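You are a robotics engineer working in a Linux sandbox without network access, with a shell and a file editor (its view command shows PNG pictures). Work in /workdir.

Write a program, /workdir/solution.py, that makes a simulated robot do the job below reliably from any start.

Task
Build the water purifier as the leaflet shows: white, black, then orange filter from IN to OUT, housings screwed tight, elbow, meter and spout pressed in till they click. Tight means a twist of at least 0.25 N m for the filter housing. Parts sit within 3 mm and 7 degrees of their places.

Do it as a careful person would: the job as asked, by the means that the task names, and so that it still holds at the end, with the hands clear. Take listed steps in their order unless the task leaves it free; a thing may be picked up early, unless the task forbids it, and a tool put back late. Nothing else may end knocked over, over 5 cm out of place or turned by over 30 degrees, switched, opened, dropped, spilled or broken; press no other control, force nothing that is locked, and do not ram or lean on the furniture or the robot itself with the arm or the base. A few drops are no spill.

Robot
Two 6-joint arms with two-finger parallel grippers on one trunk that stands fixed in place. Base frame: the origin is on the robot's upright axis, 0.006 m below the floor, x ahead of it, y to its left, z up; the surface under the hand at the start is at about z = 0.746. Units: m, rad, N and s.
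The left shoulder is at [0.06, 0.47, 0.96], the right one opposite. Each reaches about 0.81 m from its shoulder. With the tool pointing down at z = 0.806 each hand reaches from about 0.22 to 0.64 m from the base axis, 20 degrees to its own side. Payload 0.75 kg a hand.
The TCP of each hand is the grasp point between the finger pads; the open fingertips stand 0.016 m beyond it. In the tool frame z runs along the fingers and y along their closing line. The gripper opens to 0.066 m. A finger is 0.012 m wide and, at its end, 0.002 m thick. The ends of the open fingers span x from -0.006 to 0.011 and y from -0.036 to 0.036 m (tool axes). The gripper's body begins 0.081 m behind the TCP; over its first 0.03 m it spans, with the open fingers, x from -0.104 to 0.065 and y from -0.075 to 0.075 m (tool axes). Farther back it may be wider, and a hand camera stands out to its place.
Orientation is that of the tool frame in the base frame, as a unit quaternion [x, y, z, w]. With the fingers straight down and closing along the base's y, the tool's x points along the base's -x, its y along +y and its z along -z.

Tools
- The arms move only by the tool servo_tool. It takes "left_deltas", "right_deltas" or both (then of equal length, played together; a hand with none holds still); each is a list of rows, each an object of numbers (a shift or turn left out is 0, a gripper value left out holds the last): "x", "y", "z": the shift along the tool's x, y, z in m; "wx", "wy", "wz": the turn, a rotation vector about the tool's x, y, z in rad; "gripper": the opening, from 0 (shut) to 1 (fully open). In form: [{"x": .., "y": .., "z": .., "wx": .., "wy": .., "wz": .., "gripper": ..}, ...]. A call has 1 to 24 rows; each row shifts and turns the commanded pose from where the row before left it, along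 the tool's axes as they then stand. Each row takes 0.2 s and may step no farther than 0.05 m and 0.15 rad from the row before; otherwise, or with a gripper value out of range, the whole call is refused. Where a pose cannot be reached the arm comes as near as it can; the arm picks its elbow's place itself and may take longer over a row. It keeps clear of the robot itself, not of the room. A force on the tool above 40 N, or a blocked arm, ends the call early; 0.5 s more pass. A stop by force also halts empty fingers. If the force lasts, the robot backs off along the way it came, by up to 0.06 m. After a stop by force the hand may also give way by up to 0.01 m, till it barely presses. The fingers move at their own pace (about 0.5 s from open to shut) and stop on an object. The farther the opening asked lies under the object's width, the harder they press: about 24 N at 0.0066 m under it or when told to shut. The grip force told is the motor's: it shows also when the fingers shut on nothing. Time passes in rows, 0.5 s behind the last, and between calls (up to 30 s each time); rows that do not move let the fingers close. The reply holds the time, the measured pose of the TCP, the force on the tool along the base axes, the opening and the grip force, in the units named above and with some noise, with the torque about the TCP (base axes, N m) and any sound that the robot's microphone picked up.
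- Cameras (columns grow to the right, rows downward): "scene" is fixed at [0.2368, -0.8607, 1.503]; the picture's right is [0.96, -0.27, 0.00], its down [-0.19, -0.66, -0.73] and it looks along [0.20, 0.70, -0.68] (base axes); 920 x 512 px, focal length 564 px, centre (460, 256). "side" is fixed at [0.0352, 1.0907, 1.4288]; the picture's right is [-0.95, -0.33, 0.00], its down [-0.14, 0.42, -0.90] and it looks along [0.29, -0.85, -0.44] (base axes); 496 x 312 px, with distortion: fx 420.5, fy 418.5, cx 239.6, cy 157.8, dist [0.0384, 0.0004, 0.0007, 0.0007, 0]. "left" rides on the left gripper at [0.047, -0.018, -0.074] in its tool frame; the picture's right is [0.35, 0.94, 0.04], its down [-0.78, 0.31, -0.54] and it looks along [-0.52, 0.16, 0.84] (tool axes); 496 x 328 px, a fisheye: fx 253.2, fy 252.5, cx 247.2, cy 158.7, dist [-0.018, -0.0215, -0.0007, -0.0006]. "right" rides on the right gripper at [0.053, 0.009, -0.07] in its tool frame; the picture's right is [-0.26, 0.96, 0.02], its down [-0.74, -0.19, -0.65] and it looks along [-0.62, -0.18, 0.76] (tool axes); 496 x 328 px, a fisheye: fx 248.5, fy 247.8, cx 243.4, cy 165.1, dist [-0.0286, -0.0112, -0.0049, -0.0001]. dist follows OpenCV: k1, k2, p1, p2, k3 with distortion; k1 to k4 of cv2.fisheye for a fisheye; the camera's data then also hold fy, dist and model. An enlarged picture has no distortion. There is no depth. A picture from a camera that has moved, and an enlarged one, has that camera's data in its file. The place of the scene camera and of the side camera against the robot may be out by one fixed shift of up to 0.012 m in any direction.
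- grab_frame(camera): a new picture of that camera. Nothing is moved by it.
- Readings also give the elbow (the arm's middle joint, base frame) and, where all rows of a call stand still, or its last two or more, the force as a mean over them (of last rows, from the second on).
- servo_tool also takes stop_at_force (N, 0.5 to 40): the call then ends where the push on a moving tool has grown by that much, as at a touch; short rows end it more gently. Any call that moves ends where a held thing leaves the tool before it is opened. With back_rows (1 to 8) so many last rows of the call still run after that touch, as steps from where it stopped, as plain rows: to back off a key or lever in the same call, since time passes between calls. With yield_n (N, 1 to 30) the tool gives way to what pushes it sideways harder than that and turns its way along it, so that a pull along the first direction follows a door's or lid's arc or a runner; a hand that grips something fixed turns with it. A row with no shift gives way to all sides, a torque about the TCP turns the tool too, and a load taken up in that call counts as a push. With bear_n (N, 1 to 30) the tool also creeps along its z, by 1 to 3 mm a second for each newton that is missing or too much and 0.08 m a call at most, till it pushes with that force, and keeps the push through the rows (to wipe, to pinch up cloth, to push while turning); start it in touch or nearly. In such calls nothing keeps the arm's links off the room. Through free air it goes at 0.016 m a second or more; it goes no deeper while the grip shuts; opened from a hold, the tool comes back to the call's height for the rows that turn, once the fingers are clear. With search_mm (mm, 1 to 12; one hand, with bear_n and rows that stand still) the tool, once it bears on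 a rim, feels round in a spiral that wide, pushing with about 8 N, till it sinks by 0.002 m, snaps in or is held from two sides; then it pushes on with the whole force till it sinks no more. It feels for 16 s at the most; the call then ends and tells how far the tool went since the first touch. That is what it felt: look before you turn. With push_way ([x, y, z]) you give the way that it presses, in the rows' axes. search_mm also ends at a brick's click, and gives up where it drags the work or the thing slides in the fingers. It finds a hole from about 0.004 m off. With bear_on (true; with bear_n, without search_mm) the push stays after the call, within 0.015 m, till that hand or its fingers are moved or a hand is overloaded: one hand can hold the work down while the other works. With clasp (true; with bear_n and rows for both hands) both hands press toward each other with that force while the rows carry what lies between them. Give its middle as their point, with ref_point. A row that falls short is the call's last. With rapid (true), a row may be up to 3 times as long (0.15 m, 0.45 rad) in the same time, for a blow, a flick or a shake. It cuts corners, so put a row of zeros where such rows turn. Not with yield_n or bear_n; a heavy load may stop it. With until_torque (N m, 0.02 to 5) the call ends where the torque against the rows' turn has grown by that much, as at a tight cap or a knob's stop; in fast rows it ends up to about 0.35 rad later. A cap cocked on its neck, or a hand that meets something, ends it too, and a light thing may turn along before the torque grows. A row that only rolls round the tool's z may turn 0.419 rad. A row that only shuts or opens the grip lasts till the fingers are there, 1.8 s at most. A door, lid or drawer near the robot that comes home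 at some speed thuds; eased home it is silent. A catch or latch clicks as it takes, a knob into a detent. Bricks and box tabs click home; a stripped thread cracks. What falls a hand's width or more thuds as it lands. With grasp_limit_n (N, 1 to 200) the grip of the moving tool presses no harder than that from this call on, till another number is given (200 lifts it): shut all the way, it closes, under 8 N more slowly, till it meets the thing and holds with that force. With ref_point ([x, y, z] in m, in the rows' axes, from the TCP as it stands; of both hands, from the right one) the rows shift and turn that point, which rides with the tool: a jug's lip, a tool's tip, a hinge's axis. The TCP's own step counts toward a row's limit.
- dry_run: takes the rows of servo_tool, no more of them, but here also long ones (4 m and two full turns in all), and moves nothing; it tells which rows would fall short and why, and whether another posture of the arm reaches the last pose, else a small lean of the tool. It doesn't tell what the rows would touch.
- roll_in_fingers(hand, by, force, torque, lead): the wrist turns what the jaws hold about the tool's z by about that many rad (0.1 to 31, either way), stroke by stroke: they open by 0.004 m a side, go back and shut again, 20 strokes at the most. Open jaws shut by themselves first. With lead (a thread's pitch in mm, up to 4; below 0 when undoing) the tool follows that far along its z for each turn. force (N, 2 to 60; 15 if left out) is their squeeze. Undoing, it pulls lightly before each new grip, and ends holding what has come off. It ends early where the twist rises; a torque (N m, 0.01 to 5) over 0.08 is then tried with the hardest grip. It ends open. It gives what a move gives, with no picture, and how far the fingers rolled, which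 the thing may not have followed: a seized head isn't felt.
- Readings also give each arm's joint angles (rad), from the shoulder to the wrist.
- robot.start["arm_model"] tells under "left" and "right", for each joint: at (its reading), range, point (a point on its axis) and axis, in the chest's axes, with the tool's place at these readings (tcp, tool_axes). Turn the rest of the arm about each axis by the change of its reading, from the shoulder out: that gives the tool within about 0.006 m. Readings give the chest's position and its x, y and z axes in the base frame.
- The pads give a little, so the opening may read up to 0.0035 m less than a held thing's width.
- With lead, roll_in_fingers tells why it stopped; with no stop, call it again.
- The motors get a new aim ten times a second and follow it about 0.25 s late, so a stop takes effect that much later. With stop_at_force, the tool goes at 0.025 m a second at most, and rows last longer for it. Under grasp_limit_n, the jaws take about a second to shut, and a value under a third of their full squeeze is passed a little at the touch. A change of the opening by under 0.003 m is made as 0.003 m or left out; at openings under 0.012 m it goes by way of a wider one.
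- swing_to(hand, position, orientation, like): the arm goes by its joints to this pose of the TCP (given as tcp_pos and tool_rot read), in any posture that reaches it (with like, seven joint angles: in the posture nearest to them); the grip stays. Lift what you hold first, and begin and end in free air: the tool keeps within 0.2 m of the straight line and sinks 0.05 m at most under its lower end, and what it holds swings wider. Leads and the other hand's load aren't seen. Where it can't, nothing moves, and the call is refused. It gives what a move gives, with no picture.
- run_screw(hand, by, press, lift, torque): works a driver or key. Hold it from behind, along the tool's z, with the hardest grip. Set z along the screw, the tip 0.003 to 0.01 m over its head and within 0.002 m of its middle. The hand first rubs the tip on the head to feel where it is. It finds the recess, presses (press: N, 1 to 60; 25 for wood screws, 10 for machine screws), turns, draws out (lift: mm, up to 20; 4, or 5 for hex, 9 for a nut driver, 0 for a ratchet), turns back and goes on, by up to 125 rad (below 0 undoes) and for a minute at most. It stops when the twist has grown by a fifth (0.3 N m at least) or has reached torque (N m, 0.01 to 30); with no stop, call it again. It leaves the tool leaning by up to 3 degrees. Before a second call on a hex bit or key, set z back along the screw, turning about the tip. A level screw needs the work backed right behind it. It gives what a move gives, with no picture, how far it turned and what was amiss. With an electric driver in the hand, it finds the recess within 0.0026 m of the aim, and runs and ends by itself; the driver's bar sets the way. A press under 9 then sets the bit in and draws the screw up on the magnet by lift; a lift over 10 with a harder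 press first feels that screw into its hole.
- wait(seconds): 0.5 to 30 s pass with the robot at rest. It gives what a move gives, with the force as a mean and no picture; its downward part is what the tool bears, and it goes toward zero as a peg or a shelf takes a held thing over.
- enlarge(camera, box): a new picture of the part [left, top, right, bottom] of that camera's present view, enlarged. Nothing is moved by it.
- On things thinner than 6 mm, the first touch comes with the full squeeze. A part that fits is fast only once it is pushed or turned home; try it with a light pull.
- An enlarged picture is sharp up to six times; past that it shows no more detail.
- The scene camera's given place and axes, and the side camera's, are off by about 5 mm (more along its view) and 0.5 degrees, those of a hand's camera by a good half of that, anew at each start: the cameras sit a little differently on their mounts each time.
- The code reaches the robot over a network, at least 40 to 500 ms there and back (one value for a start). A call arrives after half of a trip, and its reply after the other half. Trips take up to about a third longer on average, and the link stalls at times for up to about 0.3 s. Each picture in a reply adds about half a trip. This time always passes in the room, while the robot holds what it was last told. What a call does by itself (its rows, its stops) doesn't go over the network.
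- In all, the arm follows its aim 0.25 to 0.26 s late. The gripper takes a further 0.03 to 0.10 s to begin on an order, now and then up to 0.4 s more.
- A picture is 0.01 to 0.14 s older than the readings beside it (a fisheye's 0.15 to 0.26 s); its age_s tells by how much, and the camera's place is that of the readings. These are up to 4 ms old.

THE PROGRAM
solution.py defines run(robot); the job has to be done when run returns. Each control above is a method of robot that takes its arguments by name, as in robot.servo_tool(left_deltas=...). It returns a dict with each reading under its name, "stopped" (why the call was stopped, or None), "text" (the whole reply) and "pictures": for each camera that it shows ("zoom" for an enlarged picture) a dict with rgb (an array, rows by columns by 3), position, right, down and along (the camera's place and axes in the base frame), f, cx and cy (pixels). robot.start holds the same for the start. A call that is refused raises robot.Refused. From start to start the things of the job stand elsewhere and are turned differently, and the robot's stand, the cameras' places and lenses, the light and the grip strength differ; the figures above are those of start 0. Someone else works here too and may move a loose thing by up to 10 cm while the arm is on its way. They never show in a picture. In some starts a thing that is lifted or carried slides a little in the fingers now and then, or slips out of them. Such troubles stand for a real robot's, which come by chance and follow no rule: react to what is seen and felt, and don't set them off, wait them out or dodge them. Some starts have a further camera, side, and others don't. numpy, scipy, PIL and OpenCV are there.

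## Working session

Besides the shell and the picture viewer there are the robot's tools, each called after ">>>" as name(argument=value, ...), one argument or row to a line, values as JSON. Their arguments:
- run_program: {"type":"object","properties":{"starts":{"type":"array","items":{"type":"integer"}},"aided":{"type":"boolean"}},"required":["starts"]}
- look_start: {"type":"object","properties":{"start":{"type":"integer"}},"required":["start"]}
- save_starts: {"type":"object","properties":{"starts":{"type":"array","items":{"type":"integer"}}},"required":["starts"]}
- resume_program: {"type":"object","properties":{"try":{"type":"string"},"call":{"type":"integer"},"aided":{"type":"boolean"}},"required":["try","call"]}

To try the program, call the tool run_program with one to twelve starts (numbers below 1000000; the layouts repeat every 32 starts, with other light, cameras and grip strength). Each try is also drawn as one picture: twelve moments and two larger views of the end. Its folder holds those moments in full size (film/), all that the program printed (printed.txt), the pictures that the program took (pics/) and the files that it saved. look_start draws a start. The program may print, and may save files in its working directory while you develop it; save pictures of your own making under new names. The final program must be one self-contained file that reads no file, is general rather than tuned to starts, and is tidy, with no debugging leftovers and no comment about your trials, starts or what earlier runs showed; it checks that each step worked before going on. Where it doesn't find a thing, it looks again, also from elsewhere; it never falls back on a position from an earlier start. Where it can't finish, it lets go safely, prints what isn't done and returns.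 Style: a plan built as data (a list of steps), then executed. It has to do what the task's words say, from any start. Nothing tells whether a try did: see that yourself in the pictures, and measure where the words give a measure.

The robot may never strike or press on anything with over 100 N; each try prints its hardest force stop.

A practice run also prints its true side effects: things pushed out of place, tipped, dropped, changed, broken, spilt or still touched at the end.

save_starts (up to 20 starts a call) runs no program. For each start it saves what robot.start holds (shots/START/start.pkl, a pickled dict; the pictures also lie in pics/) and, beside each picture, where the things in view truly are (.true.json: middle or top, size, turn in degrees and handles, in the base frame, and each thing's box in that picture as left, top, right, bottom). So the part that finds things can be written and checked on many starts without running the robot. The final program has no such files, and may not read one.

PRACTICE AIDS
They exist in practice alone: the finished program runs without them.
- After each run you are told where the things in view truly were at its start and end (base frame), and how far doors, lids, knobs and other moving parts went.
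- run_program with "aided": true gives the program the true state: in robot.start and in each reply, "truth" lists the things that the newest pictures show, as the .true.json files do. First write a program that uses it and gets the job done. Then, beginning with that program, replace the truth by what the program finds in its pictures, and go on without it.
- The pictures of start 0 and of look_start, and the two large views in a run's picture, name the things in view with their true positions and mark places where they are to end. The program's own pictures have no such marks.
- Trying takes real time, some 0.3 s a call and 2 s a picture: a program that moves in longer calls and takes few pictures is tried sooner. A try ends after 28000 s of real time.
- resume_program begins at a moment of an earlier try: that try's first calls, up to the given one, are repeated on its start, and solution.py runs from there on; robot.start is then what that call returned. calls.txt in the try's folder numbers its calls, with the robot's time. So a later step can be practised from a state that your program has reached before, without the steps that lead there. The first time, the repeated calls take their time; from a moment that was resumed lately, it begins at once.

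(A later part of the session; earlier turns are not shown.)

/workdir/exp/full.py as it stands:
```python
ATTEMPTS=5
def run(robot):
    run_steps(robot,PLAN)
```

```bash
cd /workdir && ls && wc -l src/*.py tools/* exp/full.py
```

```text
exp
pics
runs
shots
solution.py
src
start0
tools
v
   125 src/a_geometry.py
   168 src/b_shape.py
   219 src/c_models.py
   238 src/d_view.py
   198 src/e_world.py
   159 src/f_arm.py
   334 src/g_cell.py
   106 src/h_plan.py
   262 src/h_reach.py
   135 src/i_move.py
   304 src/j_work.py
    72 src/k_run.py
    13 tools/armfit.py
    94 tools/ba.py
     5 tools/build.sh
     3 tools/calls.py
   138 tools/dev.py
     4 tools/ed.py
    13 tools/fits.py
    21 tools/lib.py
     4 tools/log.sh
    25 tools/models0.py
    75 tools/models1.py
     7 tools/mont.py
    17 tools/off.py
   126 tools/replay.py
     3 exp/full.py
  2868 total
SCREW works: clockwise, 4N push, 1080deg from z=11 to z=5 (pitch 2), torque baseline .05-.15, rises ~1.3 Nm/rad; roll stiffness ~9. After until_torque stop command = measured pose (may back-drive) -> finish with small steps. housing opening 57.5-58.2, plug 22.3. Housing order: middle first.
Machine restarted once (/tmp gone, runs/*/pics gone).
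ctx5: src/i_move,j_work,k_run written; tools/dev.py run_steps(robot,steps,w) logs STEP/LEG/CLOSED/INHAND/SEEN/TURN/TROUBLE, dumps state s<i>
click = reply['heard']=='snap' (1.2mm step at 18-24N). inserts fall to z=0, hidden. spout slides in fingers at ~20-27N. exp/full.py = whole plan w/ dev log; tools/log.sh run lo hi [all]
```

```bash
cd /workdir && cat src/a_geometry.py src/b_shape.py src/c_models.py
```

```text
"""Builds the water purifier as its leaflet shows.

Known shapes are fitted to the edges in the pictures. One Kalman filter holds where the parts, the cameras and the
hands truly are, so that each grasp and each insertion is steered by what the hand's own camera sees.
"""
import functools
import itertools
from collections import namedtuple

import cv2
import numpy as np
from scipy.spatial import ConvexHull
from scipy.spatial.transform import Rotation

cv2.setNumThreads(1)

MM = 1e-3
DEG = np.pi / 180
X, Y, Z = np.eye(3)
HANDS = ("left", "right")


class Trouble(Exception):
    """A step did not work; it may be tried again."""


# ---------------------------------------------------------------------------------------------------- geometry

def unit(v):
    v = np.asarray(v, float)
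    return v / (np.linalg.norm(v, axis=-1, keepdims=True) + 1e-12)


def norm(v):
    return float(np.linalg.norm(v))


def wrap(angle):
    return (angle + np.pi) % (2 * np.pi) - np.pi


def cross(a, b):
    return a[..., [1, 2, 0]] * b[..., [2, 0, 1]] - a[..., [2, 0, 1]] * b[..., [1, 2, 0]]


def skew(v):
    return np.array([[0, -v[2], v[1]], [v[2], 0, -v[0]], [-v[1], v[0], 0]])


def turn(vector):
    """Rotation matrix of a rotation vector."""
    return cv2.Rodrigues(np.asarray(vector, float))[0]


def turn_vector(matrix):
    return Rotation.from_matrix(matrix).as_rotvec()


def turn_onto(a, b):
    """The smallest rotation that takes direction a to direction b."""
    axis = cross(a, b)
    if norm(axis) < 1e-9:
        return np.eye(3) if a @ b > 0 else turn(np.pi * across(a)[0])
    return turn(unit(axis) * np.arctan2(norm(axis), a @ b))


def across(axis):
    """Two unit vectors square to the axis and to each other."""
    u = unit(cross(Y if abs(axis[1]) < 0.9 else X, axis))
    return u, cross(axis, u)


def ring_of(centre, radius, axis, count):
    u, v = across(axis)
    angles = np.linspace(0, 2 * np.pi, count, endpoint=False)[:, None]
    return centre + radius * (np.cos(angles) * u + np.sin(angles) * v)


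def angle_between(a, b):
    return float(np.arctan2(norm(cross(a, b)), a @ b))


def pose(position=(0, 0, 0), rotation=np.eye(3)):
    matrix = np.eye(4)
    matrix[:3, :3], matrix[:3, 3] = rotation, position
    return matrix


def inverse(frame):
    return pose(-frame[:3, :3].T @ frame[:3, 3], frame[:3, :3].T)


def apply(frame, points):
    return points @ frame[:3, :3].T + frame[:3, 3]


def shifted(frame, shift):
    return pose(frame[:3, 3] + shift, frame[:3, :3])


def nudged(frame, twist, pivot=None):
    """The frame shifted by twist[:3] and turned by twist[3:] about the pivot, which is its origin by default."""
    pivot = frame[:3, 3] if pivot is None else pivot
    rotation = turn(twist[3:])
    return pose(pivot + twist[:3] + rotation @ (frame[:3, 3] - pivot), rotation @ frame[:3, :3])


def twist_between(a, b):
    return np.r_[b[:3, 3] - a[:3, 3], turn_vector(b[:3, :3] @ a[:3, :3].T)]


def lever(offset):
    """Takes a twist about one point to the same twist about a point that lies so far from it."""
    matrix = np.eye(6)
    matrix[:3, 3:] = -skew(offset)
    return matrix


def yaw_of(direction):
    return float(np.arctan2(direction[1], direction[0]))


def ramp(value, low, high):
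    return np.clip((value - low) / (high - low), 0, 1)


# ------------------------------------------------------------------------------------------------------ shapes

# log(red / green), log(blue / green), the leeway of each, and the range of log(brightness)
COLOURS = {
    "any": (0.0, 0.0, 99, 99, 0.0, 9.0),
    "white": (0.02, -0.08, 0.14, 0.16, 4.7, 9.0),
    "grey": (0.02, -0.04, 0.14, 0.15, 4.45, 5.45),
    "black": (0.06, -0.08, 0.18, 0.18, 0.0, 4.15),
    "red": (0.72, -0.18, 0.24, 0.17, 4.2, 9.0),
    "orange": (0.36, -0.85, 0.22, 0.38, 3.7, 4.9),
    "yellow": (0.17, -1.0, 0.2, 0.42, 4.45, 9.0),
    "green": (-0.56, -0.43, 0.36, 0.26, 3.7, 9.0),
    "blue": (-0.42, 0.3, 0.33, 0.24, 3.8, 9.0),
    "purple": (0.38, 0.42, 0.3, 0.35, 3.8, 9.0),
    "wood": (0.13, -0.42, 0.17, 0.25, 4.4, 9.0),
}
COLOUR_NAMES = list(COLOURS)
COLOUR_TABLE = np.array(list(COLOURS.values()), np.float32)


class Shape:
    """The form of a thing, given in mm: its edges, its solids and spots of its colours."""

    def __init__(self, spacing=2.0):
        self.spacing = spacing
        self.edges = np.zeros((0, 9))
        self.spots = np.zeros((0, 4))
        self.rods = np.zeros((0, 7))
        self.hulls = []
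        self.colour = "any"

    def _add_edges(self, points, tangents, radius, pitch):
        extras = np.tile((radius * MM, pitch * MM, COLOUR_NAMES.index(self.colour)), (len(points), 1))
        self.edges = np.vstack([self.edges, np.c_[points * MM, unit(tangents), extras]])

    def _count(self, length, least=1):
        return max(least, int(length / self.spacing + 0.4321))

    def path(self, points, radius=0.0):
        """A sharp edge through the points or, with a radius, both outlines of a tube round them."""
        points = np.asarray(points, float)
        steps = np.diff(points, axis=0)
        for side in (radius, -radius) if radius else (0.0,):
            self._add_edges(points[:-1] + steps / 2, steps, side, np.linalg.norm(steps, axis=1).mean())

    def line(self, a, b, radius=0.0):
        self.path(np.linspace(a, b, self._count(norm(np.subtract(a, b))) + 1), radius)

    def loop(self, corners, radius=0.0):
        for a, b in zip(corners, np.roll(corners, 1, axis=0)):
            self.line(a, b, radius)

    def circle(self, centre, radius, axis=Z, thickness=0.0):
        count = self._count(2 * np.pi * radius, 20)
        points = ring_of(centre, radius, axis, count)
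        for side in (thickness, -thickness) if thickness else (0.0,):
            self._add_edges(points, cross(axis, points - centre), side, 2 * np.pi * radius / count)

    def rod(self, a, b, radius):
        self.rods = np.vstack([self.rods, np.r_[a, b, radius] * MM])

    def hull(self, corners):
        corners = np.asarray(corners, float) * MM
        self.hulls.append((corners, np.unique(ConvexHull(corners).equations.round(7), axis=0)))

    def paint(self, points):
        points = np.asarray(points, float) * MM
        if self.colour != "any":
            self.spots = np.vstack([self.spots, np.c_[points, np.full(len(points), COLOUR_NAMES.index(self.colour))]])

    def drum(self, radius, low, high, at=(0, 0, 0), axis=Z, rims=(True, True), painted=True):
        """A cylinder from low to high along the axis."""
        a, b = np.add(at, low * axis), np.add(at, high * axis)
        self.rod(a, b, radius)
        self.line(a, b, radius)
        for end, sharp in zip((a, b), rims):
            if sharp:
                self.circle(end, radius, axis)
        if painted:
            for share in (0.5,) if high - low < 30 else (0.2, 0.5, 0.8):
                self.paint(ring_of(a + share * (b - a), radius, axis, 10))

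    def face(self, radius, height, depth, at=(0, 0, 0), axis=Z, painted=0.6):
        """The round face that a chamfer of this depth leaves; it is painted at that share of its radius."""
        centre = np.add(at, height * axis)
        self.rod(centre - depth * axis, centre, radius)
        self.circle(centre, radius, axis)
        if painted:
            self.paint(ring_of(centre, painted * radius, axis, 6))

    def block(self, x, y, z):
        self.hull(list(itertools.product(x, y, z)))
        outline = [(x[0], y[0]), (x[1], y[0]), (x[1], y[1]), (x[0], y[1])]
        for height in z:
            self.loop([(*corner, height) for corner in outline])

    def pipe(self, points, radius):
        self.path(points, radius)
        for a, b in zip(points[:-1:2], points[2::2]):
            self.rod(a, b, radius - 0.3)

    def bounds(self):
        """The middle and the radius of a ball that holds the shape."""
        points = np.vstack([self.edges[:, :3], self.rods[:, :3], self.rods[:, 3:6]] + [h[0] for h in self.hulls])
        pads = np.zeros(len(points))
        pads[:len(self.edges) + 2 * len(self.rods)] = np.r_[np.abs(self.edges[:, 6]), np.tile(self.rods[:, 6], 2)]
        middle = (points.min(0) + points.max(0)) / 2
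        return middle, float((np.linalg.norm(points - middle, axis=1) + pads).max())

    def skin(self):
        """Points all over the round solids."""
        return np.vstack([ring_of(centre, rod[6], unit(rod[3:6] - rod[:3]), 12 if rod[6] > 4 * MM else 4)
                          for rod in self.rods
                          for centre in np.linspace(rod[:3], rod[3:6], 2 + int(norm(rod[3:6] - rod[:3]) / 0.02))])

    def hides(self, points, eye, margin=-0.35 * MM):
        """Which points the solids hide from the eye, all in the shape's frame."""
        rays = eye - points
        hidden = np.zeros(len(points), bool)
        with np.errstate(divide="ignore", invalid="ignore"):
            if len(self.rods):
                starts, spans, radii = self.rods[:, :3], self.rods[:, 3:6] - self.rods[:, :3], self.rods[:, 6]
                axes, lengths = unit(spans), np.linalg.norm(spans, axis=1)
                height, climb = points @ axes.T - (starts * axes).sum(1), rays @ axes.T
                a = (rays ** 2).sum(1)[:, None] - climb ** 2 + 1e-14
                b = (points * rays).sum(1)[:, None] - rays @ starts.T - height * climb
                c = ((points ** 2).sum(1)[:, None] - 2 * points @ starts.T + (starts ** 2).sum(1) - height ** 2
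                     - (radii + margin) ** 2)
                root = np.sqrt(b * b - a * c)
                slack = max(margin, -0.05 * MM)
                foot, top = (-slack - height) / climb, (lengths + slack - height) / climb
                enter = np.maximum(np.maximum((-b - root) / a, np.minimum(foot, top)), 0)
                leave = np.minimum(np.minimum((-b + root) / a, np.maximum(foot, top)), 1)
                hidden |= (enter < leave).any(1)
            for _, planes in self.hulls:
                climb = rays @ planes[:, :3].T
                crossing = (margin - planes[:, 3] - points @ planes[:, :3].T) / climb
                enter = np.where(climb < 0, crossing, 0).max(1)
                leave = np.where(climb >= 0, crossing, 1).min(1)
                hidden |= np.maximum(enter, 0) < np.minimum(leave, 1)
        return hidden

    def outline(self, eye):
        """The edge points as they appear from the eye, in the shape's frame."""
        points, tangents, radii = self.edges[:, :3], self.edges[:, 3:6], self.edges[:, 6:7]
        toward = eye - points
        toward -= tangents * (toward * tangents).sum(1, keepdims=True)
        ratio = np.minimum(np.abs(radii) / (np.linalg.norm(toward, axis=1, keepdims=True) + 1e-9), 1)
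        toward = unit(toward)
        return points + np.abs(radii) * ratio * toward + radii * np.sqrt(1 - ratio ** 2) * cross(tangents, toward)

    def distance(self, points):
        """How far each point lies from the solids, at the least; below zero inside them."""
        gaps = np.full(len(points), np.inf)
        if len(self.rods):
            middles, spans = (self.rods[:, :3] + self.rods[:, 3:6]) / 2, self.rods[:, 3:6] - self.rods[:, :3]
            axes = unit(spans)
            height = points @ axes.T - (middles * axes).sum(1)
            square = (points ** 2).sum(1)[:, None] - 2 * points @ middles.T + (middles ** 2).sum(1) - height ** 2
            out = np.sqrt(np.maximum(square, 0)) - self.rods[:, 6]
            up = np.abs(height) - np.linalg.norm(spans, axis=1) / 2
            gaps = np.where((out > 0) & (up > 0), np.hypot(out, up), np.maximum(out, up)).min(1)
        for _, planes in self.hulls:
            gaps = np.minimum(gaps, (points @ planes[:, :3].T + planes[:, 3]).max(1))
        return gaps


def manifold_shape():
    """Its frame: at the foot of the middle boss, x away from the ports, y toward IN, z up."""
    shape, edge = Shape(3.0), 6.3
    shape.colour = "white"
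    corners = [(-96.2, -143.7), (36.2, -143.7), (36.2, 143.7), (-96.2, 143.7)]
    levels = (-edge, edge - 30)
    for level in levels:
        shape.loop([(*corner, level) for corner in corners], edge)
    for corner in corners:
        shape.line((*corner, levels[0]), (*corner, levels[1]), edge)
    shape.hull([np.add((*corner, level), edge * unit(way)) for corner in corners for level in levels
                for way in itertools.product((-1, 0, 1), repeat=3) if any(way)])
    shape.paint([(x, y, 0) for x in (-32, 32) for y in (-130, -45, 45, 130)])
    for (x, y, top), colour in zip(PORTS.values(), ("green", "any", "blue")):
        shape.colour = "white"
        shape.drum(13, 0, top - 4, (x, y, 0), rims=(True, False), painted=False)
        shape.colour = colour
        shape.drum(12, top - 4, top, (x, y, 0), painted=False)
        shape.circle((x, y, top), 8.2)
        shape.paint(ring_of((x, y, top), 10, Z, 6))
    shape.colour = "grey"
    for y in BOSSES.values():
        shape.drum(24.5, 0, 14, (0, y, 0), painted=False)
        shape.face(22.5, 16, 2, (0, y, 0), painted=0)
        shape.drum(7, 16, 32, (0, y, 0), rims=(False, True), painted=False)
    for end in (1, -1):
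        shape.hull(list(itertools.product((-44, -16), (140 * end, 170 * end), (-30, -24))))
    return shape


def ring_shape():
    shape = Shape(3.0)
    shape.colour = "red"
    shape.circle((0, 0, 2.5), 27.3, Z, 2.6)
    centres = ring_of((0, 0, 2.5), 27.3, Z, 16)
    for a, b in zip(centres, np.roll(centres, 1, axis=0)):
        shape.rod(a, b, 2.2)
    shape.paint(centres + 2 * Z)
    return shape


def filter_shape(colour):
    shape = Shape(2.5)
    shape.colour = colour
    shape.drum(19, 6, 89, rims=(False, False))
    shape.colour = "grey"
    for low, end in ((0, 0), (89, 95)):
        shape.drum(19.5, low, low + 6, painted=False)
        shape.circle((0, 0, end), 8.5)
        shape.paint(ring_of((0, 0, end), 14, Z, 6))
    return shape


def plug_shape():
    shape = Shape(2.0)
    shape.colour = "yellow"
    shape.drum(7.1, 0, 8.5, rims=(True, False), painted=False)
    shape.drum(12, 8.5, 16)
    shape.rod((0, 0, 16), (0, 0, 17), 11)
    shape.paint(np.vstack([ring_of((0, 0, 17), 7, Z, 6), ring_of((0, 0, 0), 4, Z, 3)]))
    return shape


def insert_shape(side_colour, end_colour):
    shape = Shape(1.5)
    shape.colour = side_colour
    shape.drum(6.1, 1, 17)
    shape.colour = end_colour
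    shape.face(5.2, 18, 1)
    shape.face(5.2, 0, 1, axis=-Z)
    return shape


def meter_shape():
    shape = Shape(2.0)
    shape.colour = "orange"
    shape.drum(6, 0, 17, rims=(True, False))
    shape.drum(9.3, 17, 27.2, rims=(True, False), painted=False)
    shape.colour = "black"
    shape.drum(19, 27.2, 40.3)
    shape.colour = "white"
    shape.face(16.5, 41.7, 1.4)
    return shape


def bend(radius, height, angle, count):
    angles = np.linspace(0, angle, count)
    return np.c_[radius * (1 - np.cos(angles)), 0 * angles, height + radius * np.sin(angles)]


def elbow_shape():
    shape = Shape(2.0)
    shape.colour = "green"
    shape.drum(6.1, 0, 16.8, rims=(True, False))
    shape.drum(9.5, 16.8, 23.8)
    shape.drum(8.5, 23.8, 32.2, rims=(False, False))
    shape.pipe(bend(8.5, 32.2, np.pi / 2, 9), 8.5)
    shape.drum(8.5, 8.5, 20.3, (0, 0, 40.7), X, rims=(False, True))
    shape.colour = "white"
    shape.drum(7, 20.3, 24.4, (0, 0, 40.7), X, rims=(False, True))
    return shape


def spout_shape():
    shape = Shape(2.5)
    shape.drum(6, 0, 17, rims=(True, False))
    shape.drum(9.5, 17, 24)
    shape.drum(5.9, 24, 84.1, rims=(False, False))
    shape.pipe(bend(24.9, 84.1, np.pi, 25), 5.9)
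    shape.drum(5.9, 69.1, 84.1, (49.8, 0, 0), rims=(True, False))
    return shape


def housing_shape():
    shape = Shape(3.5)
    shape.drum(28.5, 16, 100, rims=(False, False))
    shape.colour = "blue"
    shape.drum(29.4, 0, 16)
    shape.circle((0, 0, 0), 26.4)
    shape.drum(29.3, 100, 120)
    shape.face(26.3, 123, 3)
    return shape


def holder_shape():
    shape = Shape(3.0)
    shape.colour = "wood"
    shape.block((-22, 22), (-85, 85), (0, 5))
    for y in HOLDER_SOCKETS:
        shape.drum(13, 5, 23, (0, y, 0), painted=False)
        shape.circle((0, y, 23), 6.5)
        shape.paint(ring_of((0, y, 23), 9.5, Z, 4))
    return shape


def rack_shape():
    shape = Shape(5.0)
    shape.colour = "wood"
    shape.block((-30, 30), (-125, 125), (0, 4.5))
    for x in (-14, 14):
        shape.block((x - 3.8, x + 3.8), (-125, 125), (4.5, RACK_HEIGHT))
        shape.paint([(x, y, RACK_HEIGHT) for y in (-90, -45, 0, 45, 90)])
    return shape


def leaflet_shape():
    """The board leans back from its foot, which lies along y."""
    shape, up = Shape(12.0), np.array([np.sin(30 * DEG), 0, np.cos(30 * DEG)])
    shape.colour = "white"
    corners = [y * Y + rise * up + 3 * Z for y, rise in ((-210, 0), (210, 0), (210, 297), (-210, 297))]
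    shape.loop(corners)
    shape.hull(corners + [(150, y, 0) for y in (-170, 170)])
    shape.paint([y * Y + rise * up + 4 * Z for y, rise in itertools.product((-202, 202), (20, 100, 180, 280))])
    return shape


def fingers_shape(opening):
    """Both fingers in the tool's frame, at an opening in mm."""
    shape = Shape(1.5)
    shape.colour = "black"
    for side in (1, -1):
        corners = (FINGER + (0, opening / 2, 0)) * (1, side, 1)
        for a, b in ((0, 1), (1, 4), (2, 5)):
            shape.line(corners[a], corners[b])
        shape.hull(corners)
        shape.paint((np.array([(3, 1.2, 5), (0, 2.2, -5), (6, 2.2, -5)]) + (0, opening / 2, 0)) * (1, side, 1))
    return shape


BOSSES = {"white": 90, "black": 0, "orange": -90}
PORTS = {"IN": (-78, 125, 38), "METER": (-78, 45, 20), "OUT": (-78, -125, 38)}
HOLDER_SOCKETS = (-60, 0, 60)
SOCKET_FLOOR = 7
RACK_HEIGHT = 13.8
MANIFOLD_HEIGHT = 30
# Corners of a finger, with y counted outward from half the opening.
FINGER = np.array([(8.45, 0, 16.3), (-1.55, 0, 16.3), (8.45, 1.4, 16.3), (-1.55, 1.4, 16.3), (-18.3, 4.7, -29.7),
                   (14.5, 15.3, -14.7), (19.6, 7, -40), (19, 26, -40), (-21, 6, -40), (-21, 14, -40)])

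# A place for the fingers: the point between the pads (mm), the width there, how far that point lies from the
# fingertips, how much it is disliked, the way that the fingers close (None: any way across the part's axis), and the
# height on the part that fingers from above must not pass.
Grip = namedtuple("Grip", "point width bite cost closing floor", defaults=(0, None, None))
# A kind of thing: what points down as it stands or lies, the likeliest first, and the ways in which it may be put down.
Kind = namedtuple("Kind", "shape downs relays grips round", defaults=((-Z,), (), (), False))

FILTER_GRIPS = (Grip((0, 0, 83), 38.5, 10), Grip((0, 0, 65), 38, 10, 0.4))
HOUSING_GRIPS = (Grip((0, 0, 110), 58.6, 10), Grip((0, 0, 85), 57, 10, 0.2), Grip((0, 0, 110), 58.6, 5, 0.8),
                 Grip((0, 0, 35), 57, 5, 1.2))
INSERT_GRIPS = (Grip((0, 0, 13.5), 12, 4, floor=8),)
ELBOW_GRIPS = (Grip((8, 0, 36.5), 33, 3.5, 0, X), Grip((0, 0, 32), 17, 6, 0, Y))
SPOUT_GRIPS = (Grip((0, 0, 33), 11.8, 6, floor=25.5), Grip((0, 0, 50), 11.8, 6, 0.6), Grip((0, 0, 76), 11.8, 8, 1.2))
ELBOW_DOWNS = (Y - 0.05 * Z, -Y - 0.05 * Z)
KINDS = {
    "manifold": Kind(manifold_shape()),
    "leaflet": Kind(leaflet_shape()),
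    "holder": Kind(holder_shape()),
    "rack": Kind(rack_shape()),
    "ring": Kind(ring_shape(), (-Z,), (-Z,), (Grip((0, 27.3, 2.5), 5, 2.5, floor=0),), True),
    **{f"{colour} filter": Kind(filter_shape(colour), (-Z, X), (-Z,), FILTER_GRIPS, True) for colour in BOSSES},
    "plug": Kind(plug_shape(), (-Z, Z, X - 0.55 * Z, X), (-Z,), (Grip((0, 0, 13), 24, 3, floor=9.5),), True),
    "housing": Kind(housing_shape(), (X, -Z, Z), (-Z, X), HOUSING_GRIPS, True),
    "strainer": Kind(insert_shape("any", "grey"), (-Z, X), (-Z,), INSERT_GRIPS, True),
    "restrictor": Kind(insert_shape("purple", "purple"), (-Z, X), (-Z,), INSERT_GRIPS, True),
    "meter": Kind(meter_shape(), (-Z, Z, X - 0.48 * Z), (-Z,), (Grip((0, 0, 34), 38, 7),), True),
    "elbow": Kind(elbow_shape(), ELBOW_DOWNS, ELBOW_DOWNS, ELBOW_GRIPS),
    "spout": Kind(spout_shape(), (Y, -Y), (Y, -Y), SPOUT_GRIPS),
}


def resting(shape, down):
    """The pose of a shape that rests on the plane z = 0 with its middle over the origin."""
    rotation = turn_onto(unit(down), -Z)
    middle = rotation @ shape.bounds[0] * (abs(down[2]) < 1)
    lowest = min([(corners @ rotation[2]).min() for corners, _ in shape.hulls] or [(shape.skin @ rotation[2]).min()])
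    return pose((-middle[0], -middle[1], -lowest), rotation)
```

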